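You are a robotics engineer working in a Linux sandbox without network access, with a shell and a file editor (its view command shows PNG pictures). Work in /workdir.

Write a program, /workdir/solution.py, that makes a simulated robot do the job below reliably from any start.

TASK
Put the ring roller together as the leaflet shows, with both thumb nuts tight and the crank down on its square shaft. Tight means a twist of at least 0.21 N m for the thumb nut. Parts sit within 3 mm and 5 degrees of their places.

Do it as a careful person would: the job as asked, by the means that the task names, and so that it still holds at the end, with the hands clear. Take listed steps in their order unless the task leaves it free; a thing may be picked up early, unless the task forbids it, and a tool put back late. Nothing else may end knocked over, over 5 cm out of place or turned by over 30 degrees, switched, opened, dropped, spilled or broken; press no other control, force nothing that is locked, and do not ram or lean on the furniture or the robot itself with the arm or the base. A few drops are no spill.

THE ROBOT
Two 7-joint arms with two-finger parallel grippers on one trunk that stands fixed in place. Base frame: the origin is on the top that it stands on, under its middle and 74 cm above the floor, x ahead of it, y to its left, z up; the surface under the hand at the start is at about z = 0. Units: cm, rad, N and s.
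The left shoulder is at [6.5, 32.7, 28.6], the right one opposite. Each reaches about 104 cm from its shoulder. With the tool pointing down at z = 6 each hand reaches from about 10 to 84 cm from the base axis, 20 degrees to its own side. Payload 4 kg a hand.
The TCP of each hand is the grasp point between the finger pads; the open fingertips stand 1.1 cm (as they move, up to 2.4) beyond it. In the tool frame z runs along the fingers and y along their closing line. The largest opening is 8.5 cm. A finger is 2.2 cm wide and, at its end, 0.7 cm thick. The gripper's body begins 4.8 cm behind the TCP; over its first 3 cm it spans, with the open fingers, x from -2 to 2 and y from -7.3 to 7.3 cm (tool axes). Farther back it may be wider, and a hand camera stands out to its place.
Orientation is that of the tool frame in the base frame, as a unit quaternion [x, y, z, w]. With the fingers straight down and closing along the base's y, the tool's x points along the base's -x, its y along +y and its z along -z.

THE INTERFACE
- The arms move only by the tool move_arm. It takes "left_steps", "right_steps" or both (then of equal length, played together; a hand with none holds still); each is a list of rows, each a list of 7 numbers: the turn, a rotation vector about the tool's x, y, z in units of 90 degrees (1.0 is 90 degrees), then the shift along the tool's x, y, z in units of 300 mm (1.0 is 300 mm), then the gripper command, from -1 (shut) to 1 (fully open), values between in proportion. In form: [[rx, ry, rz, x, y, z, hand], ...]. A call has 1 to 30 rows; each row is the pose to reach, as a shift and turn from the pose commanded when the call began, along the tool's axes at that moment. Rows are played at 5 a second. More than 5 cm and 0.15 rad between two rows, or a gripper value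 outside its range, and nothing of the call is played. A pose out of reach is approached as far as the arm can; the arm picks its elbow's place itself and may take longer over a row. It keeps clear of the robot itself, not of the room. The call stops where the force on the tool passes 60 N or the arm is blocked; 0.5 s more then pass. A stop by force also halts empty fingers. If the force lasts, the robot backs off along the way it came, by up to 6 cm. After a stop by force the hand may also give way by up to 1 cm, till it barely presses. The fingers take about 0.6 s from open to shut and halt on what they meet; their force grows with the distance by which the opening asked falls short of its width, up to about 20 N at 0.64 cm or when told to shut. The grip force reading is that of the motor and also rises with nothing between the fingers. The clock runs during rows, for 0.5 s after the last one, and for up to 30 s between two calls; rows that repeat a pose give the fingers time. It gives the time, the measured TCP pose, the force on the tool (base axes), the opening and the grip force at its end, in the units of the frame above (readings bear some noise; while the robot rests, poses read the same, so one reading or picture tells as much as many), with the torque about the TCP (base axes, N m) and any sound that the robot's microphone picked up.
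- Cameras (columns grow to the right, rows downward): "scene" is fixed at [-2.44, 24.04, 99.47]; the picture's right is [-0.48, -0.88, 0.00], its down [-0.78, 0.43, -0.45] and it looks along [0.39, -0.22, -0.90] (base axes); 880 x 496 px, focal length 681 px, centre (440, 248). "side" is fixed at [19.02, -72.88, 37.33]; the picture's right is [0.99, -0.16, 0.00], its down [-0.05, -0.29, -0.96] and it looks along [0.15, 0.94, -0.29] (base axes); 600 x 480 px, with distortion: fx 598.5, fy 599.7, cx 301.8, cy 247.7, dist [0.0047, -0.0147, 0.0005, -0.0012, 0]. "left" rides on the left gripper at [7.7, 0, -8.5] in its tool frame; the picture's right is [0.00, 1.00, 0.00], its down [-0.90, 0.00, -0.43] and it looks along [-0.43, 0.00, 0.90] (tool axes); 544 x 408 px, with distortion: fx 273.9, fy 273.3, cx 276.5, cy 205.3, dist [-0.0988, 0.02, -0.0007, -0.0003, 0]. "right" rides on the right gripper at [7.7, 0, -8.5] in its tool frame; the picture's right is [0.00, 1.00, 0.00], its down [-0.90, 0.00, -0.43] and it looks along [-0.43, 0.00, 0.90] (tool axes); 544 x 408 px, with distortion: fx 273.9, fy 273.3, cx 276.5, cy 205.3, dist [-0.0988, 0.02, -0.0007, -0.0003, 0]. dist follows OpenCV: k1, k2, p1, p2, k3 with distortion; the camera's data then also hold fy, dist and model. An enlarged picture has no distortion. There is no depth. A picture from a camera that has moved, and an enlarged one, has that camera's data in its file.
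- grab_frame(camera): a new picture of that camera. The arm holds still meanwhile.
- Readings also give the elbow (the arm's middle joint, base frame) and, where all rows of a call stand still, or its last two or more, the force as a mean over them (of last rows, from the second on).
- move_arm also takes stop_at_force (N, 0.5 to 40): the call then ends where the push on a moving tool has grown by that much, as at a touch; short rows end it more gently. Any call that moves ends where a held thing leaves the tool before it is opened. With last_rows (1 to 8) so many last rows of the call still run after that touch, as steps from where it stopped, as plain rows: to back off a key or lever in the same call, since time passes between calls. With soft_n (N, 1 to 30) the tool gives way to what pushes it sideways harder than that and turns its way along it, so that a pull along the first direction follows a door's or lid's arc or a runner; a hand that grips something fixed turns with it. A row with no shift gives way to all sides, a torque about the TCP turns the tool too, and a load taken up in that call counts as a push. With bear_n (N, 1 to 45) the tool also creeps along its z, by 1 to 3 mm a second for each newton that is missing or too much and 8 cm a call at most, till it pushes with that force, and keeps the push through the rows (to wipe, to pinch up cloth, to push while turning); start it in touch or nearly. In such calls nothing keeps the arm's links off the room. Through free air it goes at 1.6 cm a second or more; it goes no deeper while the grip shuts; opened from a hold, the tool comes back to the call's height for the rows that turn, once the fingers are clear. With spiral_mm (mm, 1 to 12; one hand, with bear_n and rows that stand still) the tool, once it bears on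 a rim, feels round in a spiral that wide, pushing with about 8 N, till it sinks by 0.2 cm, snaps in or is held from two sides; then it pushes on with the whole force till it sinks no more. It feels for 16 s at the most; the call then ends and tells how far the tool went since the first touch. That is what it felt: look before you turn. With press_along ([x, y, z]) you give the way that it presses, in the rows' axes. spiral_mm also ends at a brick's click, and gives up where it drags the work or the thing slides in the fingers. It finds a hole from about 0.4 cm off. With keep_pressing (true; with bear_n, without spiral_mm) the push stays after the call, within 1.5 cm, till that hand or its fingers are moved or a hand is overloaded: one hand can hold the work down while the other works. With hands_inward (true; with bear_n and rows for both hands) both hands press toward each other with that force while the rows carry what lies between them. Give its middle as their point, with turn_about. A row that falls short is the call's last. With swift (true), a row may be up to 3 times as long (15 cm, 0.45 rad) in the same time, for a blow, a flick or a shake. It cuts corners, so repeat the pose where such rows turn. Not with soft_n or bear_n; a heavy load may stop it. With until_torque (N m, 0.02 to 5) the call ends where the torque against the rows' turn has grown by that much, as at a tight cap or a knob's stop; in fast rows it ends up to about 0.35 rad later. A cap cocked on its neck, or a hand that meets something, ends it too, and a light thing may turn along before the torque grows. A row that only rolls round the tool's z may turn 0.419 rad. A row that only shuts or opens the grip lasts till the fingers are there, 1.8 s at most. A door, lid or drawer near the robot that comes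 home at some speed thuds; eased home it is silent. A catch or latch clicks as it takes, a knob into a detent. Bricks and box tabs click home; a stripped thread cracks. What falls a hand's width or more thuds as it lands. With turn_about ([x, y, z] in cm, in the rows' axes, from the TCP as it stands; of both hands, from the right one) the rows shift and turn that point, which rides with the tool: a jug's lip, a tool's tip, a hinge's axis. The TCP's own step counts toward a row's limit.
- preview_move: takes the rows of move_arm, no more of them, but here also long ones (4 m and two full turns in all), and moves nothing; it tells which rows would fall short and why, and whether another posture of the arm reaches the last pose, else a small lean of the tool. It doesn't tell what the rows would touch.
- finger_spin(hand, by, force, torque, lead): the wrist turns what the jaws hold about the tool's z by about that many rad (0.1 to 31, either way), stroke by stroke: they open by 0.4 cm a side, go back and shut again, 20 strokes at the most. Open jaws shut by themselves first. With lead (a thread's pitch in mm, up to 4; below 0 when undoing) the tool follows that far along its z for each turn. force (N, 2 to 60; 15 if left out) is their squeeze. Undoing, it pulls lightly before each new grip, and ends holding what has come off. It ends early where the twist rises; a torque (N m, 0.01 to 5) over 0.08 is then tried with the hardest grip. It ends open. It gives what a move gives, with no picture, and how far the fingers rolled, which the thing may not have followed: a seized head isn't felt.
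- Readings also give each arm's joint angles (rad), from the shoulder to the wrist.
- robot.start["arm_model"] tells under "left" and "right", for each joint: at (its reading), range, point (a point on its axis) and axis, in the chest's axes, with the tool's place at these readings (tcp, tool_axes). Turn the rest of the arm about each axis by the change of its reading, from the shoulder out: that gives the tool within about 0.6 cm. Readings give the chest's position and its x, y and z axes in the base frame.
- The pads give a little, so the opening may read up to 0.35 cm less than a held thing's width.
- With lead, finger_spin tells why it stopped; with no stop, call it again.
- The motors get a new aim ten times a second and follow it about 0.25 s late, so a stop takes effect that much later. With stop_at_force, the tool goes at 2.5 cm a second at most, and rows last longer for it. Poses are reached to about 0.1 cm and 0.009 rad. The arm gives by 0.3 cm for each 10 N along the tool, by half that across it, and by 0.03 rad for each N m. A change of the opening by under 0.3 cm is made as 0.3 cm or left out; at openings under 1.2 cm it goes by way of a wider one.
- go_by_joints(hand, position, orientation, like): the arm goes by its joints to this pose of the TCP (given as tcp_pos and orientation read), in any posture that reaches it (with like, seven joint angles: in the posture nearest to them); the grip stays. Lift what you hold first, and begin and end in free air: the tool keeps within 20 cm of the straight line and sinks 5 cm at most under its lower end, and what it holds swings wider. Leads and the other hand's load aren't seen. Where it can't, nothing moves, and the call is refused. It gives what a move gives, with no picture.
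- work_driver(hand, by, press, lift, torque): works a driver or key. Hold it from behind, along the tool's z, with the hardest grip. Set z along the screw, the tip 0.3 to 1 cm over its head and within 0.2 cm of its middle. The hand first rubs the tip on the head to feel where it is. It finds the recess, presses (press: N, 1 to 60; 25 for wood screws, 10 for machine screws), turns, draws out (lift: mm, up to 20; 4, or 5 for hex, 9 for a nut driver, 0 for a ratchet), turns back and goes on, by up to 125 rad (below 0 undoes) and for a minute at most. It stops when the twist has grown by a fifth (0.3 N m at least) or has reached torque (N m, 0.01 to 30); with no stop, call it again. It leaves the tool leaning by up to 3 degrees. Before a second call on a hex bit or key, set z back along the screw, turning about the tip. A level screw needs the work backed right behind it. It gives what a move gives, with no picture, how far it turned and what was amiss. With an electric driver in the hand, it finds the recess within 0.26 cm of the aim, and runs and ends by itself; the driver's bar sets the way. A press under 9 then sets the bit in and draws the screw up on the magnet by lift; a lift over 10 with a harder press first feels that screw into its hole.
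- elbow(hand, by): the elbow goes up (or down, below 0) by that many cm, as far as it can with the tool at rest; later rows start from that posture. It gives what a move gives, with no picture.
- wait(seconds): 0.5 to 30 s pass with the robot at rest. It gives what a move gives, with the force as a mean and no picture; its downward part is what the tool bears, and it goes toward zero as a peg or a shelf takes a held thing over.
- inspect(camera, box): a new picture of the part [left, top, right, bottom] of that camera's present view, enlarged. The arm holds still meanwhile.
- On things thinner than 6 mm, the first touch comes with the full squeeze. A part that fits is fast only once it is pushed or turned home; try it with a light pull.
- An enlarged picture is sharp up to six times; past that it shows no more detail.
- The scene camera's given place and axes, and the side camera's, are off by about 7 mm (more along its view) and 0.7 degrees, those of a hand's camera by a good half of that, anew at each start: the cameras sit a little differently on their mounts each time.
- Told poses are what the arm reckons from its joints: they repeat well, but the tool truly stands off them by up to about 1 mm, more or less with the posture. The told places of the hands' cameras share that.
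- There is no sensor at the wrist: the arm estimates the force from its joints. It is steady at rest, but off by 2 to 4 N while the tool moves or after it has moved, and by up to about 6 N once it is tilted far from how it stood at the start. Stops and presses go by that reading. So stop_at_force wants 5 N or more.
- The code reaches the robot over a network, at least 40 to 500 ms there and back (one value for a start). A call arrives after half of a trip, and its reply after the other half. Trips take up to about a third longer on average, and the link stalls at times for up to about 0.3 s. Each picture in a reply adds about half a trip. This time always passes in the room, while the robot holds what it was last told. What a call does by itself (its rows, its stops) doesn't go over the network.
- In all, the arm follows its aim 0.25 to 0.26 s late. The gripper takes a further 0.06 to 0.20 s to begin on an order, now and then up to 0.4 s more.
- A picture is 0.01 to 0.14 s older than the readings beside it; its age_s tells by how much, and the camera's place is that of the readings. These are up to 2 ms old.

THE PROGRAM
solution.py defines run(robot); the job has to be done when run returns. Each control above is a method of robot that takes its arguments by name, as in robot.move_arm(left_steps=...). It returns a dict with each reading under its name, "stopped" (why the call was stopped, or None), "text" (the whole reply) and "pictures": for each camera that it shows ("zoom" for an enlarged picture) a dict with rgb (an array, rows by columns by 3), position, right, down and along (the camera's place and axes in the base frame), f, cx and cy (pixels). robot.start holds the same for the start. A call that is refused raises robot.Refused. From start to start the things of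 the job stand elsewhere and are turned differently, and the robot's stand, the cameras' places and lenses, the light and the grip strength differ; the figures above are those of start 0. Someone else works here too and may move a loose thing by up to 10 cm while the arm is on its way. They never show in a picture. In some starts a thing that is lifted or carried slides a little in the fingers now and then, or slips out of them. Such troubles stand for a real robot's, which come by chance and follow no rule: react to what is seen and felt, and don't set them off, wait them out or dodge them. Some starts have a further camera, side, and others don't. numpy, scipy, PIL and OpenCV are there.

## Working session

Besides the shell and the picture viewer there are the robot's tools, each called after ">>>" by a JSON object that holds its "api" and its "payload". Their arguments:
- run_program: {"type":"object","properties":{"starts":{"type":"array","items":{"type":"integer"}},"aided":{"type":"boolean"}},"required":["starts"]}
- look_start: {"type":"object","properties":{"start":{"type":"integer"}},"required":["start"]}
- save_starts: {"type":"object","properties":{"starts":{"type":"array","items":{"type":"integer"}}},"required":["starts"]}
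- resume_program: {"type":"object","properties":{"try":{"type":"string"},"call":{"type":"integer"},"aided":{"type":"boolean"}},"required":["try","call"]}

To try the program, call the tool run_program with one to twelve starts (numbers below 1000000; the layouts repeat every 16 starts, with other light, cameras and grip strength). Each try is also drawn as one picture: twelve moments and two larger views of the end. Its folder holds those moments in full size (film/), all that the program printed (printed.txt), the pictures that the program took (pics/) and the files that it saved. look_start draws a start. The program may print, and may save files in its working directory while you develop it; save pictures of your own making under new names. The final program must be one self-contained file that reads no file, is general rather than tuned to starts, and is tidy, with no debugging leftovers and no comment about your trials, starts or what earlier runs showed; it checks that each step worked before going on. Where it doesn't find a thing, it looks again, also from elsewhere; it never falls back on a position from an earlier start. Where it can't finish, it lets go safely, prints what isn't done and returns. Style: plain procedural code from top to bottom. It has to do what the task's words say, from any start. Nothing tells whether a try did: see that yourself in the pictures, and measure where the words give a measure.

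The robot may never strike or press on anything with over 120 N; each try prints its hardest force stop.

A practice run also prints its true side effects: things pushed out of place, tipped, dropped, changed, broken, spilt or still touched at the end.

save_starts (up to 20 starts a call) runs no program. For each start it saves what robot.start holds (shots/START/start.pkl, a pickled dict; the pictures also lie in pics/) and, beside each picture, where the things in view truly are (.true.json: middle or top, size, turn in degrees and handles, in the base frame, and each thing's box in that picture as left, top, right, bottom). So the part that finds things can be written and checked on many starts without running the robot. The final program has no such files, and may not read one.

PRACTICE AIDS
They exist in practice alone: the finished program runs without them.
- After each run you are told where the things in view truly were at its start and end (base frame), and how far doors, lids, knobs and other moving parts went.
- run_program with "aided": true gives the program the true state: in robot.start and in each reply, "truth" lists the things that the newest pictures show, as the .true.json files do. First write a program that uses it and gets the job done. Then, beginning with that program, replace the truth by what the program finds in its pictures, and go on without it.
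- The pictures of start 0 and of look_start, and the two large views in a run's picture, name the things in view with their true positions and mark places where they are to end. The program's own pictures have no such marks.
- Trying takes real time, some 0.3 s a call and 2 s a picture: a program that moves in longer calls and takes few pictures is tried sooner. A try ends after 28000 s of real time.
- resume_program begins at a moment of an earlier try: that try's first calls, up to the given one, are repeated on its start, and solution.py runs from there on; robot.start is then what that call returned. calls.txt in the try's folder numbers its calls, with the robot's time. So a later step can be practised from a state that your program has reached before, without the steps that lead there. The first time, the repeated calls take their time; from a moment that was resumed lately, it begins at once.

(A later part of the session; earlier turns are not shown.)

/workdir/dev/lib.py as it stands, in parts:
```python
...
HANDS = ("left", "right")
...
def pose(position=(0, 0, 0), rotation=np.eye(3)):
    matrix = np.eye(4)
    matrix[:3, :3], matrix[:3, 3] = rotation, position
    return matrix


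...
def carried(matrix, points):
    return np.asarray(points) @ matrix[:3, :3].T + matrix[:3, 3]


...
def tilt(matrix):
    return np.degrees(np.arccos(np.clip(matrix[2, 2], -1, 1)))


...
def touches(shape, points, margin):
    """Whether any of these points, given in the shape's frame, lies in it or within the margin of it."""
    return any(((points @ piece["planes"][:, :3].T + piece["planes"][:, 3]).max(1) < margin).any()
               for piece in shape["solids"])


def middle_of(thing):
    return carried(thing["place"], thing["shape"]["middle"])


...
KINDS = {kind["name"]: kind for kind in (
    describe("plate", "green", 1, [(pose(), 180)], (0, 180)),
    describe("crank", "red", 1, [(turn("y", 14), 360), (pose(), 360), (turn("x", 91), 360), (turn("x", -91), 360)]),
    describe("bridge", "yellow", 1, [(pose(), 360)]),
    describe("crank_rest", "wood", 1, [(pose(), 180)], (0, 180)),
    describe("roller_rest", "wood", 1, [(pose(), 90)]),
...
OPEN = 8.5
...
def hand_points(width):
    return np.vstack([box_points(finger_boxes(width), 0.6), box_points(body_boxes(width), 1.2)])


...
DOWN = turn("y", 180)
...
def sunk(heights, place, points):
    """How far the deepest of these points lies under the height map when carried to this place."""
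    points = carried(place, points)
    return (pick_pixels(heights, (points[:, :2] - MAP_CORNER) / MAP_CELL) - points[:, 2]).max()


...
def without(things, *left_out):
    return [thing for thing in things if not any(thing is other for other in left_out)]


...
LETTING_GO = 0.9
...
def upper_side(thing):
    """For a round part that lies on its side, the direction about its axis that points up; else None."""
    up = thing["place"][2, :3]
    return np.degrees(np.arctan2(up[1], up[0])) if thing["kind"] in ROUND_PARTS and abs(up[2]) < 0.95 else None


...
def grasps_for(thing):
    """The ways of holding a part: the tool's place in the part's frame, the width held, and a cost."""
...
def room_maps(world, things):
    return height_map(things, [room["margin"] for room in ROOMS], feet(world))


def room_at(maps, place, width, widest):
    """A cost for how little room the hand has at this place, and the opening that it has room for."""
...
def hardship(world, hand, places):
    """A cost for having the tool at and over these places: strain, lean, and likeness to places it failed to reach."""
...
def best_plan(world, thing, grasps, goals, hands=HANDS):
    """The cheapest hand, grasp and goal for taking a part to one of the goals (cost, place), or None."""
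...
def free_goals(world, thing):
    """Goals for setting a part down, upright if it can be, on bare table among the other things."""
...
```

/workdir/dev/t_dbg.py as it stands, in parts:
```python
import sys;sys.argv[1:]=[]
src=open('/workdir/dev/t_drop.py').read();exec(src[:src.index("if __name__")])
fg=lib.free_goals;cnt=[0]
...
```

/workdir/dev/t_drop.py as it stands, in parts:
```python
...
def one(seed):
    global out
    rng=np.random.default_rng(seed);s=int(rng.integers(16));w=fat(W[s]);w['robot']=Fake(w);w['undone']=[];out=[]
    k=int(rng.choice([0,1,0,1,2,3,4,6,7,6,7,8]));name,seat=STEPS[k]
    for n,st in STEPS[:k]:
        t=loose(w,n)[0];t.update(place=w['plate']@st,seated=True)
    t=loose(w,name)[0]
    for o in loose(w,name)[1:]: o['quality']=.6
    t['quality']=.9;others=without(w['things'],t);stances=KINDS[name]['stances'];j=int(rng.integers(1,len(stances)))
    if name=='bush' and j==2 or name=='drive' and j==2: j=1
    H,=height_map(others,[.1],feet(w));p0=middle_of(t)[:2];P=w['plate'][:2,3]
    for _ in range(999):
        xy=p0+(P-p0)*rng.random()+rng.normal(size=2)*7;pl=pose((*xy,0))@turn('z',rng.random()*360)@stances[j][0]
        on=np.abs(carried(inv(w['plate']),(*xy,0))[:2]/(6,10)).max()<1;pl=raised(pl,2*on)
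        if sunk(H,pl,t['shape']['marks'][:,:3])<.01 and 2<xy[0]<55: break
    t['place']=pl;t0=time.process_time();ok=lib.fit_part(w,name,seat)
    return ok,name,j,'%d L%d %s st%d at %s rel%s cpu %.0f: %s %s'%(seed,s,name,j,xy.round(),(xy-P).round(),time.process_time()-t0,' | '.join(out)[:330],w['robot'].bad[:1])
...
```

```bash
cd /workdir && cat src/22_robot.py src/21_things.py && cat dev/t_flip.py | head -30
```

```text
# ---------------------------------------------------------------- the robot's own shape

UPPER_ARM, FOREARM, WRIST = 42.08, 31.44, 30.95
OPEN = 8.5
COLUMN = 5.0


def fingertip(width):
    """How far the fingertips stand beyond the TCP at this opening."""
    return np.sqrt(5.7 ** 2 - (width / 2 - 0.6) ** 2) - 3.28


def finger_boxes(width):
    """Boxes, as ranges of x, y and z in the tool frame, that fill the fingers at this opening."""
    half, tip = width / 2, fingertip(width)
    one = [((-1.1, 1.1), (half, half + 0.7), (tip - 3.7, tip)),
           ((-0.8, 0.8), (half, half + 1.25), (tip - 3.7, tip - 0.6)),
           ((-1.35, 1.35), (half + 0.3, half + 3.0), (tip - 5.5, tip - 3.7))]
    return one + [(xs, (-ys[1], -ys[0]), zs) for xs, ys, zs in one]


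def body_boxes(width):
    span = 5.9 + 0.16 * width
    return [((-2, 2), (-4, 4), (-7.8, -4.7)), ((-2, 2), (-span, span), (-9.5, fingertip(width) - 7)),
            ((-5.4, 3.8), (-3.8, 3.8), (-13, -7.8)), ((3.8, 9.8), (-1.6, 1.6), (-12, -8.1)),
            ((-4.6, 7.8), (-4.6, 4.6), (-17, -13)), ((-4.6, 4.6), (-4.6, 4.6), (-35, -17))]


def box_points(boxes, spacing):
    """Points on the faces of these boxes."""
    clouds = []
    for box in boxes:
        grid = np.array(list(product(*(np.linspace(low, high, int((high - low) / spacing) + 2) for low, high in box))))
        clouds.append(grid[((grid == grid.min(0)) | (grid == grid.max(0))).any(1)])
    return np.vstack(clouds)


@cache
def hand_points(width):
    return np.vstack([box_points(finger_boxes(width), 0.6), box_points(body_boxes(width), 1.2)])


def tool_place(world, hand):
    reading = world["reading"]
    return pose(reading[hand + "_tcp_pos"], Rotation.from_quat(reading[hand + "_orientation"]).as_matrix())


def opening(world, hand):
    return world["reading"][hand + "_gripper_width"]


def robot_balls(world, camera):
    """Balls (x, y, z, radius) that fill the robot, but for the hand that carries this camera."""
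    limbs = [((0, 0, 0), (0, 0, 20), 4.5), ((2.5, 0, 5), (-10, 0, 5), 4.0)]
    for hand in HANDS:
        shoulder, tool = world["shoulder"][hand], tool_place(world, hand)
        elbow, wrist = world["reading"][hand + "_elbow"], carried(tool, (0, 0, -WRIST))
        limbs += [(shoulder * (1, 1, 0.1), shoulder, 5.0), (shoulder, elbow, 6.0)]
        if hand != camera:
            limbs += [(elbow, wrist, 6.0), (wrist, carried(tool, (0, 0, -2)), 6.0),
                      (carried(tool, (4, 0, -15)), carried(tool, (8, 0, -10)), 4.5)]
    return np.vstack([np.c_[np.linspace(start, end, 12), np.full(12, radius)] for start, end, radius in limbs])


# ---------------------------------------------------------------- the things

PLATE_TOP = 2.0
POSTS = ((-3.0, 4.5), (-3.0, -4.5))
SHAFT = (3.4, 0.0)
BOLTS = tuple(product((-5.4, 5.4), (-9.4, 9.4)))
LEAFLET_LEAN = 0.49
ROUND_PARTS = ("bush", "roller", "drive", "nut")
PARTS = ROUND_PARTS + ("bridge", "crank")

SHAPES = dict(
    plate=model([block("green", (-7, 7), (-11, 11), (0, PLATE_TOP), 0.5)]
                + [lathe("steel", [(0.6, PLATE_TOP), (0.6, 6.35), (0.5, 6.5)], *at, 20) for at in POSTS]
                + [lathe("steel", [(0.5, 6.5), (0.5, 7.25), (0.4, 7.45)], *at, 20) for at in POSTS]
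                + [lathe("steel", [(1.0, PLATE_TOP), (1.0, 2.15), (0.6, 2.55)], *at, 20) for at in BOLTS],
                [(ring(0.84, PLATE_TOP, *SHAFT), 1)]),
    bush=model([lathe("bronze", [(1.45, 0), (1.45, 0.3)]), lathe("bronze", [(1.0, 0.3), (1.0, 3.25), (0.88, 3.5)])],
               [(ring(0.64, 3.5), 1), (ring(0.64, 0), -1)]),
    roller=model([lathe("steel", [(2.4, 0), (2.5, 0.1), (2.5, 0.6), (2.25, 0.68)]),
                  lathe("steel", [(2.25, 0.68), (2.25, 2.32)]),
                  lathe("steel", [(2.4, 3), (2.5, 2.9), (2.5, 2.4), (2.25, 2.32)])],
                 [(ring(1.08, 3), 1), (ring(1.08, 0), -1)], 0.07),
    drive=model([lathe("steel", [(0.65, 0), (0.8, 0.2), (0.8, 1.5)]), lathe("steel", [(1.2, 1.5), (1.2, 1.8)]),
                 lathe("steel", [(2.4, 1.8), (2.5, 1.9), (2.5, 4.7), (2.4, 4.8)]),
                 lathe("steel", [(0.8, 4.8), (0.8, 6.05)]),
                 lathe("steel", [(0.55, 6.05), (0.55, 8.55), (0.39, 8.9)], sides=4)], blur=0.07),
    bridge=model([block("yellow", (-1.5, 1.5), (-6.2, 6.2), (0, 1)), block("yellow", (1.45, 8.2), (-1.6, 1.6), (0, 1))],
                 [(ring(radius, z, x, y), 2 * z - 1) for z in (0, 1)
                  for radius, x, y in ((0.66, 0, 4.5), (0.66, 0, -4.5), (0.86, 6.4, 0))]),
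    nut=model([lathe("bronze", [(0.9, 0), (0.9, 0.4)]),
               lathe("bronze", [(1.44, 0.4), (1.5, 0.46), (1.5, 1.44), (1.44, 1.5)])],
              [(ring(0.53, 1.5), 1), (ring(0.62, 0), -1)]),
    crank=model([lathe("red", [(1.4, 0), (1.4, 3.2)]), block("red", (1, 11), (-0.87, 0.87), (2.42, 3.18)),
                 lathe("dark", [(0.57, 3.18), (1.12, 5.1), (1.15, 7.4), (0.86, 7.8)], 10.05)],
                [(ring(0.585, 3.2, sides=4), 1), (ring(0.585, 0, sides=4), -1)]),
    crank_rest=model([block("wood", (-7.5, 7.5), (-2.6, 2.6), (0, 1.2)), block("wood", (4.3, 6.7), (-2, 2), (1.2, 3.6)),
                      lathe("wood", [(0.38, 1.2), (0.38, 2.8)], -4.55, sides=12)]),
    roller_rest=model([block("wood", (-3.6, 3.6), (-3.6, 3.6), (0, 2.2))], [(ring(0.85, 2.2), 1)]),
    leaflet=model([solid("steel", [(x, y, z) for y in (-21.5, 21.5)
                                   for x, z in ((at, 0), (at, 1.9 * at), (at + 2, 1.9 * at + 3.8), (19.3, 0))], 9)
                   for at in range(0, 14, 2)]))


def resting(name, rotation):
    """The pose of a thing that lies on the table, turned like that, with its middle over the origin."""
    shape = SHAPES[name]
    middle = carried(rotation, shape["middle"])
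    return pose((-middle[0], -middle[1], -carried(rotation, shape["corners"])[:, 2].min())) @ rotation


def describe(name, paint, count, stances, spins=(0,)):
    """Stances are (rotation, degrees of heading after which it looks alike); spins are look-alike turns about z."""
    return dict(name=name, shape=SHAPES[name], paint=paint, count=count, spins=spins,
                stances=[(resting(name, rotation), period) for rotation, period in stances])


KINDS = {kind["name"]: kind for kind in (
    describe("plate", "green", 1, [(pose(), 180)], (0, 180)),
    describe("crank", "red", 1, [(turn("y", 14), 360), (pose(), 360), (turn("x", 91), 360), (turn("x", -91), 360)]),
    describe("bridge", "yellow", 1, [(pose(), 360)]),
    describe("crank_rest", "wood", 1, [(pose(), 180)], (0, 180)),
    describe("roller_rest", "wood", 1, [(pose(), 90)]),
    describe("bush", "bronze", 2, [(pose(), 1), (turn("y", 98.7), 360), (turn("y", 180), 1)]),
    describe("nut", "bronze", 2, [(pose(), 1), (turn("y", 90), 360), (turn("y", 180), 1)]),
    describe("drive", "steel", 1, [(pose(), 1), (turn("y", 90), 360), (turn("y", 46), 360)], (0, 22, 45, 67)),
    describe("roller", "steel", 2, [(pose(), 1), (turn("y", 90), 180)]))}


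"""every close view of a loose nut: quality upright against upside down, with the truth"""
from tools import *
import multiprocessing as mp
def one(d):
    R=records(d);w=world_of(d);out=[];seen=set()
    fixed=[t for t in w['things'] if t['kind'] in('plate','leaflet')]
    for i,(n,k,r) in enumerate(R):
        if n!='inspect' or i<23: continue
        tr=[t for t in r.get('truth') or [] if 'nut' in t['name'] and t['centre'][2]<1]
        if not tr: continue
        v,rgb=view_at(w,R,i)
        for t in tr:
            c=np.array(t['centre']);sc=v['f']/max(depth(v,c),1);key=(k['camera'],tuple(c.round()),round(sc),t['tilt'])
            if key in seen or sc<11: continue
            seen.add(key);up=pose((*c[:2],0));dn=pose((*c[:2],1.5))@turn('x',180)
            a,b=(measure(v,'nut',p,ON_LEVEL,fixed) for p in(up,dn))
            if a['share']<.6: continue
            s=[tilt(settle(v,'nut',p,fixed)['place']) for p in(up,dn)]
            out.append((d,i,k['camera'],round(sc),t['tilt'],round(a['quality'],2),round(b['quality'],2),np.round(s)))
    return out
if __name__=='__main__':
    res=sum(mp.Pool(2).map(one,sys.argv[1:],1),[])
    for r in res:
        if r[4]>90 or r[5]-r[6]<.05 or r[7].max()>20: print(*r)
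    for cam in('scene','hand'):
        x=[r[5]-r[6] for r in res if r[4]<90 and (r[2]=='scene')==(cam=='scene')];print(cam,len(x),np.percentile(x,(0,5,25,50,100)))
```

```bash
cd /workdir && sed -i 's/    for _ in range(20):\n        survey/XX/' src/90_steps.py && (time python dev/t_drop.py 0 125 2>&1 | grep -v '^OK' | cut -c1-260)
```

```text
BAD 5 L10 nut st1 at [36. 11.] rel[ 9. 10.] cpu 1:  []
BAD 17 L11 nut st1 at [29. 13.] rel[ -2. -13.] cpu 0:  []
BAD 28 L10 nut st1 at [18.  5.] rel[-9.  4.] cpu 0:  []
BAD 43 L8 nut st1 at [30. 19.] rel[-1. 13.] cpu 0:  []
BAD 123 L0 nut st2 at [22. 20.] rel[-9. 14.] cpu 65: nut[22 20]/r c48.2 t0/0 o2.0 ASIDE[20 18] t180 | nut[20 18]/r c48.0 t0/0 o2.0 ASIDE[20 18] t180 | nut[20 18]/r c48.0 t0/0 o2.0 ASIDE[20 18] t180 | nut[20 18]/r c48.0 t0/0 o2.0 ASIDE[20 18] t180 | nut[20 18]/
{('bush', 1): '32/32', ('crank', 1): '2/2', ('crank', 2): '6/6', ('crank', 3): '7/7', ('drive', 1): '12/12', ('nut', 1): '21/25', ('nut', 2): '23/24', ('roller', 1): '17/17'}
real	4m15.500s
user	7m48.509s
sys	0m0.460s
```

```bash
cd /workdir && cat > dev/t_case.py <<'E'
"""offline: one t_drop case in detail"""
import sys;A=sys.argv[1:];src=open('/workdir/dev/t_drop.py').read();exec(src[:src.index("if __name__")].replace("t['place']=pl;t0","t['place']=pl;return w,t,name,seat;t0"))
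for seed in map(int,A):
    w,t,name,seat=one(seed);print('--',seed,name,middle_of(t).round(1),'in plate frame',carried(inv(w['plate']),middle_of(t)).round(1),'axis',(inv(w['plate'])@t['place'])[:3,2].round(2))
    print([(o['kind'],(middle_of(o)-middle_of(t))[:2].round(1).tolist()) for o in w['things'] if o is not t and norm(middle_of(o)-middle_of(t))<12])
    G=grasps_for(t);maps=room_maps(w,without(w['things'],t));ok=[]
    for g in G:
        s=t['place']@g['tool']
        if s[2,2]<-.3:
            c,o=room_at(maps,s,g['width'],OPEN)
            ok.append((c,min(hardship(w,h,s[None])[0] for h in HANDS),round(tilt(s@DOWN)),g['width'],o and touches(t['shape'],carried(g['tool'],hand_points(o)),.3),round(sunk(maps[2],s,hand_points(g['width']+.9)),2)))
    print(len(G),len(ok),sorted(ok,key=lambda r:r[-1])[:6]);print('goals',len(free_goals(w,t)))
E
python dev/t_case.py 5 17 28 43 159 132 157 168 172 123 2>&1 | sed 's/np.float64//g; s/np.True_/T/g; s/np.False_/F/g' | cut -c1-420
```

```text
-- 5 nut [35.5 11.3  1.5] in plate frame [ 9.3 10.2  1.5] axis [-0.74  0.67  0.  ]
[]
124 50 [(inf, (3.0732667240340725), 30, 1.5, None, (0.36)), (inf, (2.07444467293741), 30, 3.0, None, (0.64)), (inf, (1.5099335282214177), 15, 1.5, None, (0.67)), (inf, (0.6954743588486759), 15, 1.5, None, (0.67)), (inf, (0.8723274283795024), 15, 3.0, None, (0.92)), (inf, (0.6930507716180355), 15, 3.0, None, (0.92))]
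goals 144
-- 17 nut [29.  12.7  1.5] in plate frame [ -2.3 -13.4   1.5] axis [-0.75  0.66  0.  ]
[('bush', [-0.7, 8.9]), ('roller', [-0.7, 8.9])]
124 50 [(2.0, (inf), 60, 1.5, False, (-0.31)), (inf, (2.360071683554631), 45, 1.5, None, (0.06)), (inf, (inf), 45, 1.5, None, (0.06)), (inf, (1.679466934282746), 30, 1.5, None, (0.36)), (inf, (3.6733223911513075), 30, 1.5, None, (0.36)), (inf, (1.6083527630892198), 0, 1.5, None, (0.37))]
goals 144
-- 28 nut [17.6  4.8  1.5] in plate frame [-8.7  3.8  1.5] axis [-0.48  0.88  0.  ]
[('plate', [8.7, -3.8]), ('bush', [5.7, 0.7]), ('roller', [5.7, 0.7]), ('bush', [5.7, -8.3]), ('roller', [5.7, -8.3]), ('bridge', [9.1, -3.8]), ('nut', [5.7, 0.7])]
124 50 [(inf, (0.8792145254872435), 0, 1.5, None, (0.97)), (inf, (0.14683557996740434), 0, 1.5, None, (0.97)), (inf, (1.4827119938857176), 30, 3.0, None, (1.19)), (inf, (3.3583112899927676), 30, 3.0, None, (1.19)), (inf, (0.7692856749790988), 15, 3.0, None, (1.23)), (inf, (2.268747728349291), 15, 3.0, None, (1.23))]
goals 144
-- 43 nut [30.4 19.   1.5] in plate frame [-1.  12.9  1.5] axis [ 0.94 -0.34  0.  ]
[('bush', [-2.0, -8.4]), ('roller', [-2.0, -8.4])]
124 50 [(2.0, (inf), 60, 1.5, False, (-0.31)), (inf, (2.4675323093210295), 45, 1.5, None, (0.06)), (inf, (inf), 45, 1.5, None, (0.06)), (inf, (2.3379681234586336), 30, 1.5, None, (0.36)), (inf, (inf), 30, 1.5, None, (0.36)), (inf, (4.812643729727936), 30, 1.5, None, (0.55))]
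goals 144
-- 159 nut [ 16.7 -29.7   3.5] in plate frame [2.1 3.6 3.5] axis [ 0.52 -0.85  0.  ]
[('plate', [2.1, 3.6]), ('bush', [5.1, -0.9]), ('roller', [5.1, -0.9]), ('bush', [5.1, 8.1]), ('roller', [5.1, 8.1]), ('drive', [-1.3, 3.6]), ('bridge', [1.7, 3.6])]
124 50 [(inf, (inf), 45, 3.0, None, (3.12)), (inf, (3.3703227810766245), 45, 3.0, None, (3.12)), (inf, (inf), 30, 3.0, None, (3.14)), (inf, (inf), 30, 3.0, None, (3.14)), (inf, (0.10551192531541607), 0, 1.5, None, (3.47)), (inf, (inf), 45, 3.0, None, (3.47))]
goals 144
-- 132 bush [29.1  9.   1.2] in plate frame [-2.2 13.   1.2] axis [-0.76 -0.63 -0.15]
[('bush', [-0.8, -8.5])]
128 52 [(inf, (1.3637161678633152), 6, 2.0, None, (1.14)), (inf, (0.30722747595434186), 6, 2.0, None, (1.14)), (inf, (1.3909498992016622), 9, 2.0, None, (1.3)), (inf, (1.063537766818199), 9, 2.0, None, (1.3)), (inf, (2.487966135723969), 21, 2.0, None, (1.32)), (inf, (1.0145877892142998), 21, 2.0, None, (1.32))]
goals 144
-- 157 bush [48.8 12.2  1.2] in plate frame [17.6  6.3  1.2] axis [ 0.81 -0.57 -0.15]
[]
128 52 [(inf, (2.216083164673642), 36, 2.0, None, (2.56)), (inf, (1.9305967618195194), 36, 2.0, None, (2.56)), (inf, (1.1884058905152934), 21, 2.0, None, (2.72)), (inf, (1.1452890118346606), 21, 2.0, None, (2.72)), (inf, (0.3389251965203356), 6, 2.0, None, (2.88)), (inf, (0.3389251965203331), 6, 2.0, None, (2.88))]
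goals 144
-- 168 bush [ 7.3 -1.5  1.2] in plate frame [-23.8  -7.5   1.2] axis [-0.88  0.45 -0.15]
[]
128 52 [(2.0, (1.12613635542484), 21, 2.0, True, (-0.48)), (2.0, (1.8310108815003774), 36, 2.0, True, (-0.27)), (inf, (3.7897963014625944), 36, 2.0, None, (29.85)), (inf, (2.6520507349275486), 21, 2.0, None, (32.27)), (inf, (2.699309610207817), 21, 2.0, None, (33.16)), (inf, (1.1321420647961642), 21, 2.0, None, (33.58))]
goals 144
-- 172 bush [21.9 24.9  1.2] in plate frame [-9.4  8.9  1.2] axis [-0.68  0.72 -0.15]
[('bush', [-7.2, -4.5])]
128 52 [(inf, (0.45028998172901413), 9, 2.0, None, (0.42)), (inf, (0.9680639141359255), 9, 2.0, None, (0.42)), (inf, (1.8314084485907356), 31, 3.5, None, (0.46)), (inf, (1.8314084485907314), 31, 3.5, None, (0.46)), (inf, (1.431803556300005), 17, 3.5, None, (0.63)), (inf, (0.9557191084823485), 17, 3.5, None, (0.63))]
goals 144
-- 123 nut [22.3 19.5  0.8] in plate frame [-8.9 13.6  0.8] axis [ 0. -0. -1.]
[('bush', [5.9, -9.1]), ('roller', [5.9, -9.1])]
192 192 [(0.0, (1.306283827533479e-16), 0, 3.0, False, (-0.24)), (0.0, (1.0039270103650045e-16), 0, 3.0, False, (-0.24)), (0.7, (6.628279212114205e-17), 0, 3.0, False, (-0.24)), (2.0, (3.062318993056469e-17), 0, 3.0, False, (-0.24)), (2.0, (3.880789308252965e-08), 0, 3.0, False, (-0.24)), (0.7, (8.031722573850185e-17), 0, 3.0, False, (-0.24))]
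goals 816
```

```bash
cd /workdir && ls -la dev/src_before_tidy; for d in runs/0{10,14,16,18,21}_*; do [ -f $d/solution.py ] && echo $d $(md5sum < $d/solution.py) $(grep -c "" $d/solution.py); done | awk '!s[$2]++'; grep -n "HOLDS\|ENDS\|ROOMS =" -A2 runs/016_start83/solution.py | head -50
```

```text
total 120
drwxr-xr-x 2 agent agent  4096 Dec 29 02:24 .
drwxr-xr-x 4 agent agent  4096 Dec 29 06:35 ..
-rw-r--r-- 1 agent agent   706 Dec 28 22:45 00_header.py
-rw-r--r-- 1 agent agent  1267 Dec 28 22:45 10_frames.py
-rw-r--r-- 1 agent agent  3223 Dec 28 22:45 20_shapes.py
-rw-r--r-- 1 agent agent  4414 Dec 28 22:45 21_things.py
-rw-r--r-- 1 agent agent  2530 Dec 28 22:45 22_robot.py
-rw-r--r-- 1 agent agent  5667 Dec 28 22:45 30_views.py
-rw-r--r-- 1 agent agent 11040 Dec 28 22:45 40_fit.py
-rw-r--r-- 1 agent agent  9989 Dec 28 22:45 50_find.py
-rw-r--r-- 1 agent agent  9323 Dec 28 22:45 60_motion.py
-rw-r--r-- 1 agent agent  8951 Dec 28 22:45 70_survey.py
-rw-r--r-- 1 agent agent  8715 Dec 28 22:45 80_plan.py
-rw-r--r-- 1 agent agent 16385 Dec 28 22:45 90_steps.py
runs/010_start8 2cceaef1e54f4e3df9135bf459b6ec27 - 20
runs/014_start64 54d58db8093e9ec45d7853a3f6dcf99f - 1725
runs/016_start83 894b631b4e498ad49646794782d03d7e - 1795
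runs/018_start64 dd96d2ee5c5f12f598c32c925aa1ffcf - 1825
runs/021_start70 0f6a9ad5da81ea24d074eac5389e76b7 - 1831
1152:ROOMS = (dict(margin=1.2, slack=2.0, cost=0.0), dict(margin=0.6, slack=1.4, cost=0.7),
1153-         dict(margin=0.2, slack=0.9, cost=2.0))
1154-
```

```bash
cd /workdir && cat src/70_survey.py
```

```text
# ---------------------------------------------------------------- looking round

SEARCH_POINTS = [np.array([x, y, 0.0]) for x, y in ((20, -45), (18, 0), (20, 45), (42, 35), (42, -35),
                                                    (10, -16), (10, 16), (45, 0), (40, 62), (40, -62))]


def without(things, *left_out):
    return [thing for thing in things if not any(thing is other for other in left_out)]


def loose(world, name):
    return [thing for thing in world["things"] if thing["kind"] == name and not thing["seated"]]


def seated(world, name):
    return next(thing for thing in world["things"] if thing["kind"] == name and thing["seated"])


def beyond_doubt(world, target=None):
    """The things that are known too well for a new sighting to take their place."""
    return [thing for thing in world["things"] if thing["seated"] or thing is target or thing["quality"] > 0.68]


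def notice(world, view, target=None):
    """Brings what is known up to date with a view: measures things anew, forgets those gone, adds new ones."""
    for thing in [thing for thing in world["things"] if thing["kind"] in KINDS and not thing["seated"]]:
        others = without(world["things"], thing)
        before = sighting(view, thing["kind"], thing["place"], others)
        if before["share"] < 0.5:
            continue
        near = in_line(view, thing["shape"], thing["place"], others)
        there = paint_match(view, thing["shape"], thing["place"], near) > 0.35
        sharper = before["scale"] * before["share"] > 1.2 * thing["scale"] * thing["share"]
        if thing is not target and there and not sharper:
            continue
        seen = settle(view, thing["kind"], thing["place"], others)
        if seen["quality"] > (0.58 if thing is target else FOUND):
            thing.update(seen)
        elif before["share"] > 0.7 or thing is target:
            world["things"] = others
    for seen in search(view, SMALL_PAINTS, beyond_doubt(world, target)):
        rivals = [thing for thing in world["things"] if accounts_for(thing, seen)]
        if all(seen["quality"] > thing["quality"] for thing in rivals):
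            world["things"] = without(world["things"], *rivals) + [seen]


def scan(world, camera, paints):
    """Looks at all this camera sees, and then closely at each patch of these paints that nothing explains."""
    whole = look(world, camera)
    world["things"] = [thing for thing in world["things"] if thing["seated"] or thing["kind"] not in PARTS
                       or sighting(whole, thing["kind"], thing["place"], without(world["things"], thing))["share"] < 0.7
                       or paint_match(whole, thing["shape"], thing["place"], without(world["things"], thing)) > 0.15]
    looked = []
    for paint in paints:
        for _ in range(7):
            if not any(missing(world, name) for name, kind in KINDS.items() if kind["paint"] == paint):
                break
            points = [on_level(whole, box[:2] + box[2:] / 2, 1.5) for box in patches(whole, paint, beyond_doubt(world))]
            points = [point for point in points if all(norm(point - earlier) > 4 for earlier in looked)]
            if not points:
                break
            looked.append(min(points, key=lambda point: norm(point - world["plate"][:3, 3])))
            notice(world, look(world, camera, looked[-1], 11))


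def missing(world, name):
    """Whether fewer things of this kind are known for sure than there should be."""
    sure = [thing["seated"] or thing["quality"] > 0.56 for thing in world["things"] if thing["kind"] == name]
    return sum(sure) < KINDS[name]["count"]


def viewpoints(world, hand, target, distance):
    """Costs and tool places, free of all things, from which the hand's camera looks down on the target."""
    places = []
    for degrees, lean in product(range(0, 360, 15), (0, 20, -20)):
        tool = turn("z", degrees) @ DOWN @ turn("y", lean)
        camera = tool @ world["mount"][hand]
        places.append(pose(target - carried(camera, (0, -0.15 * distance, distance))) @ tool)
    heights, = height_map(world["things"], [3.0], feet(world))
    costs = strain(world, hand, places) + np.array([tilt(place @ DOWN) / 15 for place in places])
    return [(cost, place) for cost, place in zip(costs, places)
            if cost < np.inf and sunk(heights, place, hand_points(OPEN)) < -3]


def effort(world, hand, places):
    """A cost for getting this hand to these places from where the arms are."""
    change = np.abs(joints(world, hand, places) - joints_now(world, hand))
    return 0.2 * change.max(1) + 0.1 * change[:, 0] + 0.5 * world["parked"][hand]


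def look_from_above(world, target, distance):
    """Takes the handier camera over the target; returns its hand, or None."""
    options = [(cost + effort(world, hand, place)[0], hand, place)
               for hand in HANDS for cost, place in viewpoints(world, hand, target, distance)]
    if not options:
        return None
    _, hand, place = min(options, key=lambda option: option[0])
    set_grip(world, hand, OPEN)
    travel(world, hand, place)
    return hand


def survey(world, names):
    """Looks for the things of these kinds, from the mast and then with the hands, until all are known."""
    for point in [None] + SEARCH_POINTS:
        wanted = {KINDS[name]["paint"] for name in names if missing(world, name)}
        if not wanted:
            return
        if point is None:
            park_both(world)
            scan(world, "scene", SMALL_PAINTS)
        else:
            hand = look_from_above(world, point, 42)
            if hand:
                scan(world, hand, [paint for paint in SMALL_PAINTS if paint in wanted])


def find_bench(world):
    """Finds the leaflet and, roughly, the base plate."""
    views, plates = [look(world, "scene")], []
    for point in SEARCH_POINTS:
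        leaflet = find_leaflet(views)
        world["things"] = [leaflet] * int(leaflet["quality"] > 6)
        plates += search(views[-1], ["green"], world["things"])
        if plates and world["things"]:
            plate = best_of(plates)
            world["things"].append(dict(plate, seated=True))
            world["plate"] = pose((*plate["place"][:2, 3], 0)) @ turn("z", heading(plate["place"]))
            return True
        hand = look_from_above(world, point, 48)
        views += [look(world, hand)] if hand else []
    return False


def plate_in(world, view, spread):
    others = without(world["things"], seated(world, "plate"))
    return measure(view, "plate", world["plate"], spread, others, (FROM_AFAR, BY_EDGES))


def calibrate(world):
    """Measures the plate from two sides with each hand, and so its place and how each camera really sits."""
    shots = []
    for hand in sorted(HANDS, key=lambda hand: -norm(world["shoulder"][hand] - world["plate"][:3, 3])):
        options = viewpoints(world, hand, world["plate"][:3, 3], 33)
        pairs = [(cost + other_cost + effort(world, hand, first)[0] + 2 * first[:3, 0] @ second[:3, 0], first, second)
                 for (cost, first), (other_cost, second) in product(options, options)]
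        for place in min(pairs, key=lambda pair: pair[0])[1:] if pairs else ():
            travel(world, hand, place)
            view = look(world, hand, world["plate"][:3, 3], 13.5)
            plate = plate_in(world, view, (0.02, 0.02, 0.1, 2, 2, 0.6))
            if plate["quality"] > FOUND:
                shots.append((hand, view["told"], inv(view["place"]) @ plate["place"]))

    def unpack(values):
        return pose((*values[:2], 0)) @ turn("z", values[2]), dict(zip(HANDS, (twist(values[3:9]), twist(values[9:]))))

    def misfit(values):
        plate, errors = unpack(values)
        gaps = [untwist(inv(plate) @ told @ errors[hand] @ seen) / np.repeat([0.002, 0.04], 3)
                for hand, told, seen in shots]
        return np.concatenate(gaps + [values[3:] / np.tile(np.repeat([0.008, 0.4], 3), 2)])

    if len(shots) < 2:
        return False
    start = np.r_[world["plate"][:2, 3], heading(world["plate"]), np.zeros(12)]
    world["plate"], errors = unpack(least_squares(misfit, start).x)
    world["mount_error"].update(errors)
    park_both(world)
    view = look(world, "scene", world["plate"][:3, 3], 15)
    plate = plate_in(world, view, (0.008, 0.008, 0.02, 2, 2, 1.5))
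    shift = world["plate"] @ inv(plate["place"]) if plate["quality"] > FOUND else pose()
    world["mount_error"]["scene"] = inv(view["told"]) @ shift @ view["told"]
    leaflet, plate = world["things"]
    leaflet["place"], plate["place"] = shift @ leaflet["place"], world["plate"]
    return True


def wake(robot):
    """What is known at the start."""
    start = robot.start
    world = dict(robot=robot, reading=start, things=[], held=None, balked=[], parked=dict.fromkeys(HANDS, False),
                 grip=dict.fromkeys(HANDS, 1.0), lens={}, mount={}, mount_error={}, table_colour={})
    chest = pose(start["chest position"], np.transpose(start["chest axes"]))
    world["shoulder"] = {hand: carried(chest, (*start["arm_model"][hand]["point"][0][:2], 0)) for hand in HANDS}
    for camera, picture in start["pictures"].items():
        carrier = tool_place(world, camera) if camera in HANDS else pose()
        world["lens"][camera], world["mount_error"][camera] = lens_of(picture), pose()
        world["mount"][camera] = inv(carrier) @ camera_place(picture)
    return world


def clear_view(world):
    """Lifts both hands above all things and swings them out to the sides."""
    for hand in HANDS:
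        lift(world, hand)
        park(world, hand)
```

```bash
cd /workdir && cat > dev/t_case2.py <<'E'
import sys;A=sys.argv[1:];src=open('/workdir/dev/t_drop.py').read();exec(src[:src.index("if __name__")].replace("t['place']=pl;t0","t['place']=pl;return w,t,name,seat;t0"))
w,t,name,seat=one(int(A[0]))
if len(A)>1: t['place']=pose((float(A[1]),float(A[2]),0))@KINDS['nut']['stances'][2][0]
print([(o['kind'],middle_of(o)[:2].round().tolist()) for o in w['things']])
goals=free_goals(w,t);maps=room_maps(w,without(w['things'],t))
side=[g for g in goals if 80<tilt(g[1])<100];print(len(side),sorted({(round(c,1),*p[:2,3].round()) for c,p in side})[:10])
for g0 in ([g for g in grasps_for(t) if abs(tilt(t['place']@g['tool']@DOWN)-45)<1 and abs(g['tool'][2,3]-x)<1e-6] for x in sorted({round(g['tool'][2,3],7) for g in grasps_for(t) if abs(tilt(t['place']@g['tool']@DOWN)-45)<1})):
    g=g0[0];s=t['place']@g['tool']
    print(len(g0),'pick sunk',[round(sunk(np.zeros_like(maps[0]),s,hand_points(g['width']+e)),3) for e in (.5,.9,1.4,2)],'touch',[touches(t['shape'],carried(g['tool'],hand_points(g['width']+e)),.3) for e in (.9,1.4,2)])
    print('  goal sunk',sorted(round(max(sunk(np.zeros_like(maps[0]),p@x['tool'],hand_points(g['width']+e)) for e in (.5,.9)),3) for c,p in side[:8] for x in g0 if (p@x['tool'])[2,2]<-.3)[:12])
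    p=best_plan(w,t,g0,side);print('  ',p and (p['cost'],p['hand'],p['goal'][:3,3]))
E
python dev/t_case2.py 123 20 18 2>&1 | sed 's/np.float64//g; s/np.True_/T/g; s/np.False_/F/g' | cut -c1-420
```

```text
[('leaflet', [60.0, 14.0]), ('plate', [31.0, 6.0]), ('bush', [28.0, 10.0]), ('roller', [28.0, 10.0]), ('bush', [28.0, 1.0]), ('roller', [28.0, 1.0]), ('drive', [35.0, 6.0]), ('bridge', [32.0, 6.0]), ('crank', [42.0, -18.0]), ('nut', [28.0, 10.0]), ('nut', [20.0, 18.0]), ('crank_rest', [40.0, -14.0]), ('roller_rest', [28.0, -29.0])]
384 [((19.0), (21.0), (18.0)), ((19.3), (19.0), (8.0)), ((19.3), (31.0), (22.0)), ((19.8), (40.0), (25.0)), ((19.9), (29.0), (22.0)), ((20.4), (41.0), (24.0)), ((21.2), (40.0), (23.0)), ((21.2), (40.0), (25.0)), ((21.5), (41.0), (24.0)), ((22.1), (40.0), (25.0))]
48 pick sunk [(-0.167), (-0.198), (-0.246), (-0.314)] touch [False, False, False]
  goal sunk [(-0.256), (-0.256), (-0.256), (-0.256), (-0.256), (-0.256), (-0.256), (-0.256), (-0.256), (-0.256), (-0.256), (-0.256)]
   ((30.617871528218096), 'right', array([39.62, 23.35,  1.5 ]))
24 pick sunk [(0.522), (0.49), (0.443), (0.375)] touch [False, False, False]
  goal sunk [(-0.574), (-0.574), (-0.574), (-0.574), (-0.574), (-0.574), (-0.574), (-0.574), (0.05), (0.05), (0.05), (0.05)]
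   None
24 pick sunk [(0.726), (0.694), (0.647), (0.578)] touch [False, False, False]
  goal sunk [(-0.221), (-0.221), (-0.221), (-0.221), (-0.221), (-0.221), (-0.221), (-0.221), (0.391), (0.391), (0.391), (0.391)]
   None
```

```bash
cd /workdir && cat >> dev/t_case2.py <<'E'
p=best_plan(w,t,grasps_for(t),goals);print('ALL',p['cost'],p['hand'],p['goal'][:3,3],tilt(p['goal']))
print('tilt',tilt(t['place']),upper_side(t),t['place'].round(3))
E
python dev/t_case2.py 123 2>&1 | sed 's/np.float64//g; s/np.True_/T/g; s/np.False_/F/g' | cut -c1-420; cat src/10_frames.py | sed -n 1,52p; grep -n "def pick_pixels" -A8 src/*.py; grep -n "def touches" -A8 src/*.py
```

```text
[('leaflet', [60.0, 14.0]), ('plate', [31.0, 6.0]), ('bush', [28.0, 10.0]), ('roller', [28.0, 10.0]), ('bush', [28.0, 1.0]), ('roller', [28.0, 1.0]), ('drive', [35.0, 6.0]), ('bridge', [32.0, 6.0]), ('crank', [42.0, -18.0]), ('nut', [28.0, 10.0]), ('nut', [22.0, 20.0]), ('crank_rest', [40.0, -14.0]), ('roller_rest', [28.0, -29.0])]
384 [((19.1), (21.0), (18.0)), ((19.2), (31.0), (22.0)), ((19.4), (19.0), (8.0)), ((19.7), (40.0), (25.0)), ((19.8), (29.0), (22.0)), ((20.3), (41.0), (24.0)), ((21.1), (40.0), (23.0)), ((21.1), (40.0), (25.0)), ((21.4), (41.0), (24.0)), ((22.0), (40.0), (25.0))]
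48 pick sunk [(-0.167), (-0.198), (-0.246), (-0.314)] touch [False, False, False]
  goal sunk [(-0.256), (-0.256), (-0.256), (-0.256), (-0.256), (-0.256), (-0.256), (-0.256), (-0.256), (-0.256), (-0.256), (-0.256)]
   None
24 pick sunk [(0.522), (0.49), (0.443), (0.375)] touch [False, False, False]
  goal sunk [(-0.574), (-0.574), (-0.574), (-0.574), (-0.574), (-0.574), (-0.574), (-0.574), (0.05), (0.05), (0.05), (0.05)]
   None
24 pick sunk [(0.726), (0.694), (0.647), (0.578)] touch [False, False, False]
  goal sunk [(-0.221), (-0.221), (-0.221), (-0.221), (-0.221), (-0.221), (-0.221), (-0.221), (0.391), (0.391), (0.391), (0.391)]
   None
ALL 49.35974596247788 right [20.  18.   1.5] 180.0
tilt 180.0 None [[-0.38  0.93  0.   22.27]
 [ 0.93  0.38 -0.   19.51]
 [-0.    0.   -1.    1.5 ]
 [ 0.    0.    0.    1.  ]]
# ---------------------------------------------------------------- poses

def pose(position=(0, 0, 0), rotation=np.eye(3)):
    matrix = np.eye(4)
    matrix[:3, :3], matrix[:3, 3] = rotation, position
    return matrix


def turn(axis, degrees):
    return twist(np.r_[np.eye(3)["xyz".index(axis)] * np.radians(degrees), 0, 0, 0])


def twist(vector):
    """The pose given by a rotation vector followed by a shift."""
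    return pose(vector[3:], cv2.Rodrigues(np.array(vector[:3], float))[0])


def untwist(matrix):
    return np.r_[Rotation.from_matrix(matrix[:3, :3]).as_rotvec(), matrix[:3, 3]]


def about(point, motion):
    """The same motion, but with its turn made about this point."""
    return pose(point) @ motion @ pose(np.negative(point))


def raised(matrix, height):
    return pose((0, 0, height)) @ matrix


def carried(matrix, points):
    return np.asarray(points) @ matrix[:3, :3].T + matrix[:3, 3]


def heading(matrix):
    return np.degrees(np.arctan2(matrix[1, 0], matrix[0, 0]))


def tilt(matrix):
    return np.degrees(np.arccos(np.clip(matrix[2, 2], -1, 1)))


def ramp(value, low, high):
    return np.clip((value - low) / (high - low), 0, 1)


def unit(vectors):
    return vectors / (norm(vectors, axis=-1, keepdims=True) + 1e-12)


src/30_views.py:27:def pick_pixels(image, pixels, outside=0):
src/30_views.py-28-    """The image's values at these pixels, or the given value where they lie outside it."""
src/30_views.py-29-    columns, rows = np.floor(pixels).astype(int).T
src/30_views.py-30-    inside = (columns >= 0) & (columns < image.shape[1]) & (rows >= 0) & (rows < image.shape[0])
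src/30_views.py-31-    return np.where(inside, image[rows * inside, columns * inside], outside).T
src/30_views.py-32-
src/30_views.py-33-
src/30_views.py-34-def fill_hull(image, pixels, value):
src/30_views.py-35-    hull = cv2.convexHull((np.clip(pixels - 0.5, -20000, 20000) * 16).astype(np.int32))
src/20_shapes.py:58:def touches(shape, points, margin):
src/20_shapes.py-59-    """Whether any of these points, given in the shape's frame, lies in it or within the margin of it."""
src/20_shapes.py-60-    return any(((points @ piece["planes"][:, :3].T + piece["planes"][:, 3]).max(1) < margin).any()
src/20_shapes.py-61-               for piece in shape["solids"])
src/20_shapes.py-62-
src/20_shapes.py-63-
src/20_shapes.py-64-def middle_of(thing):
src/20_shapes.py-65-    return carried(thing["place"], thing["shape"]["middle"])
src/20_shapes.py-66-
```

```bash
cd /workdir && cat > dev/t_case3.py <<'E'
import sys;A=sys.argv[1:];src=open('/workdir/dev/t_drop.py').read();exec(src[:src.index("if __name__")].replace("t['place']=pl;t0","t['place']=pl;return w,t,name,seat;t0"))
w,t,name,seat=one(int(A[0]))
goals=free_goals(w,t);maps=room_maps(w,without(w['things'],t))
side=[g for g in goals if 80<tilt(g[1])<100]
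for g in grasps_for(t)[:48]:
    s=t['place']@g['tool'];ends=[p@g['tool'] for c,p in side];ends=[e for e in ends if e[2,2]<-.3 and abs(e[2,1])<.01]
    if not ends: continue
    print('dir',s[:2,2].round(1),'camx',s[2,0].round(1),'room',room_at(maps,s,3.,OPEN),'hard',[hardship(w,h,s[None])[0].round(1) for h in HANDS],len(ends),'end camx',ends[0][2,0].round(1),'end',[hardship(w,h,np.array(ends)).min().round(1) for h in HANDS],min(room_at(maps,e,3.,LETTING_GO)[0] for e in ends))
E
python dev/t_case3.py 123 2>&1 | sed 's/np.float64//g; s/np.True_/T/g; s/np.False_/F/g' | cut -c1-420
```

```text
dir [-0.3  0.7] camx 0.7 room (inf, None) hard [(inf), (5.6)] 48 end camx -0.7 end [(2.1), (2.3)] 0.0
dir [ 0.3 -0.7] camx -0.7 room (inf, None) hard [(inf), (inf)] 48 end camx 0.7 end [(inf), (2.8)] 0.0
dir [0.3 0.7] camx 0.7 room (inf, None) hard [(inf), (6.6)] 48 end camx -0.7 end [(2.1), (2.3)] 0.0
dir [-0.3 -0.7] camx -0.7 room (2.0, 3.9) hard [(4.1), (inf)] 48 end camx 0.7 end [(inf), (2.8)] 0.0
dir [0.7 0.3] camx 0.7 room (inf, None) hard [(inf), (4.2)] 48 end camx -0.7 end [(2.1), (2.3)] 0.0
dir [-0.7 -0.3] camx -0.7 room (inf, None) hard [(2.2), (inf)] 48 end camx 0.7 end [(inf), (2.8)] 0.0
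dir [ 0.7 -0.3] camx 0.7 room (inf, None) hard [(inf), (3.1)] 48 end camx -0.7 end [(2.1), (2.3)] 0.0
dir [-0.7  0.3] camx -0.7 room (inf, None) hard [(2.1), (2.4)] 48 end camx 0.7 end [(inf), (2.8)] 0.0
dir [ 0.3 -0.7] camx 0.7 room (inf, None) hard [(inf), (inf)] 48 end camx -0.7 end [(2.1), (2.3)] 0.0
dir [-0.3  0.7] camx -0.7 room (inf, None) hard [(2.1), (inf)] 48 end camx 0.7 end [(inf), (2.8)] 0.0
dir [-0.3 -0.7] camx 0.7 room (2.0, 3.9) hard [(inf), (inf)] 48 end camx -0.7 end [(2.1), (2.3)] 0.0
dir [0.3 0.7] camx -0.7 room (inf, None) hard [(2.3), (inf)] 48 end camx 0.7 end [(inf), (2.8)] 0.0
dir [-0.7 -0.3] camx 0.7 room (inf, None) hard [(inf), (inf)] 48 end camx -0.7 end [(2.1), (2.3)] 0.0
dir [0.7 0.3] camx -0.7 room (inf, None) hard [(inf), (2.7)] 48 end camx 0.7 end [(inf), (2.8)] 0.0
dir [-0.7  0.3] camx 0.7 room (inf, None) hard [(inf), (3.2)] 48 end camx -0.7 end [(2.1), (2.3)] 0.0
dir [ 0.7 -0.3] camx -0.7 room (inf, None) hard [(inf), (2.4)] 48 end camx 0.7 end [(inf), (2.8)] 0.0
```

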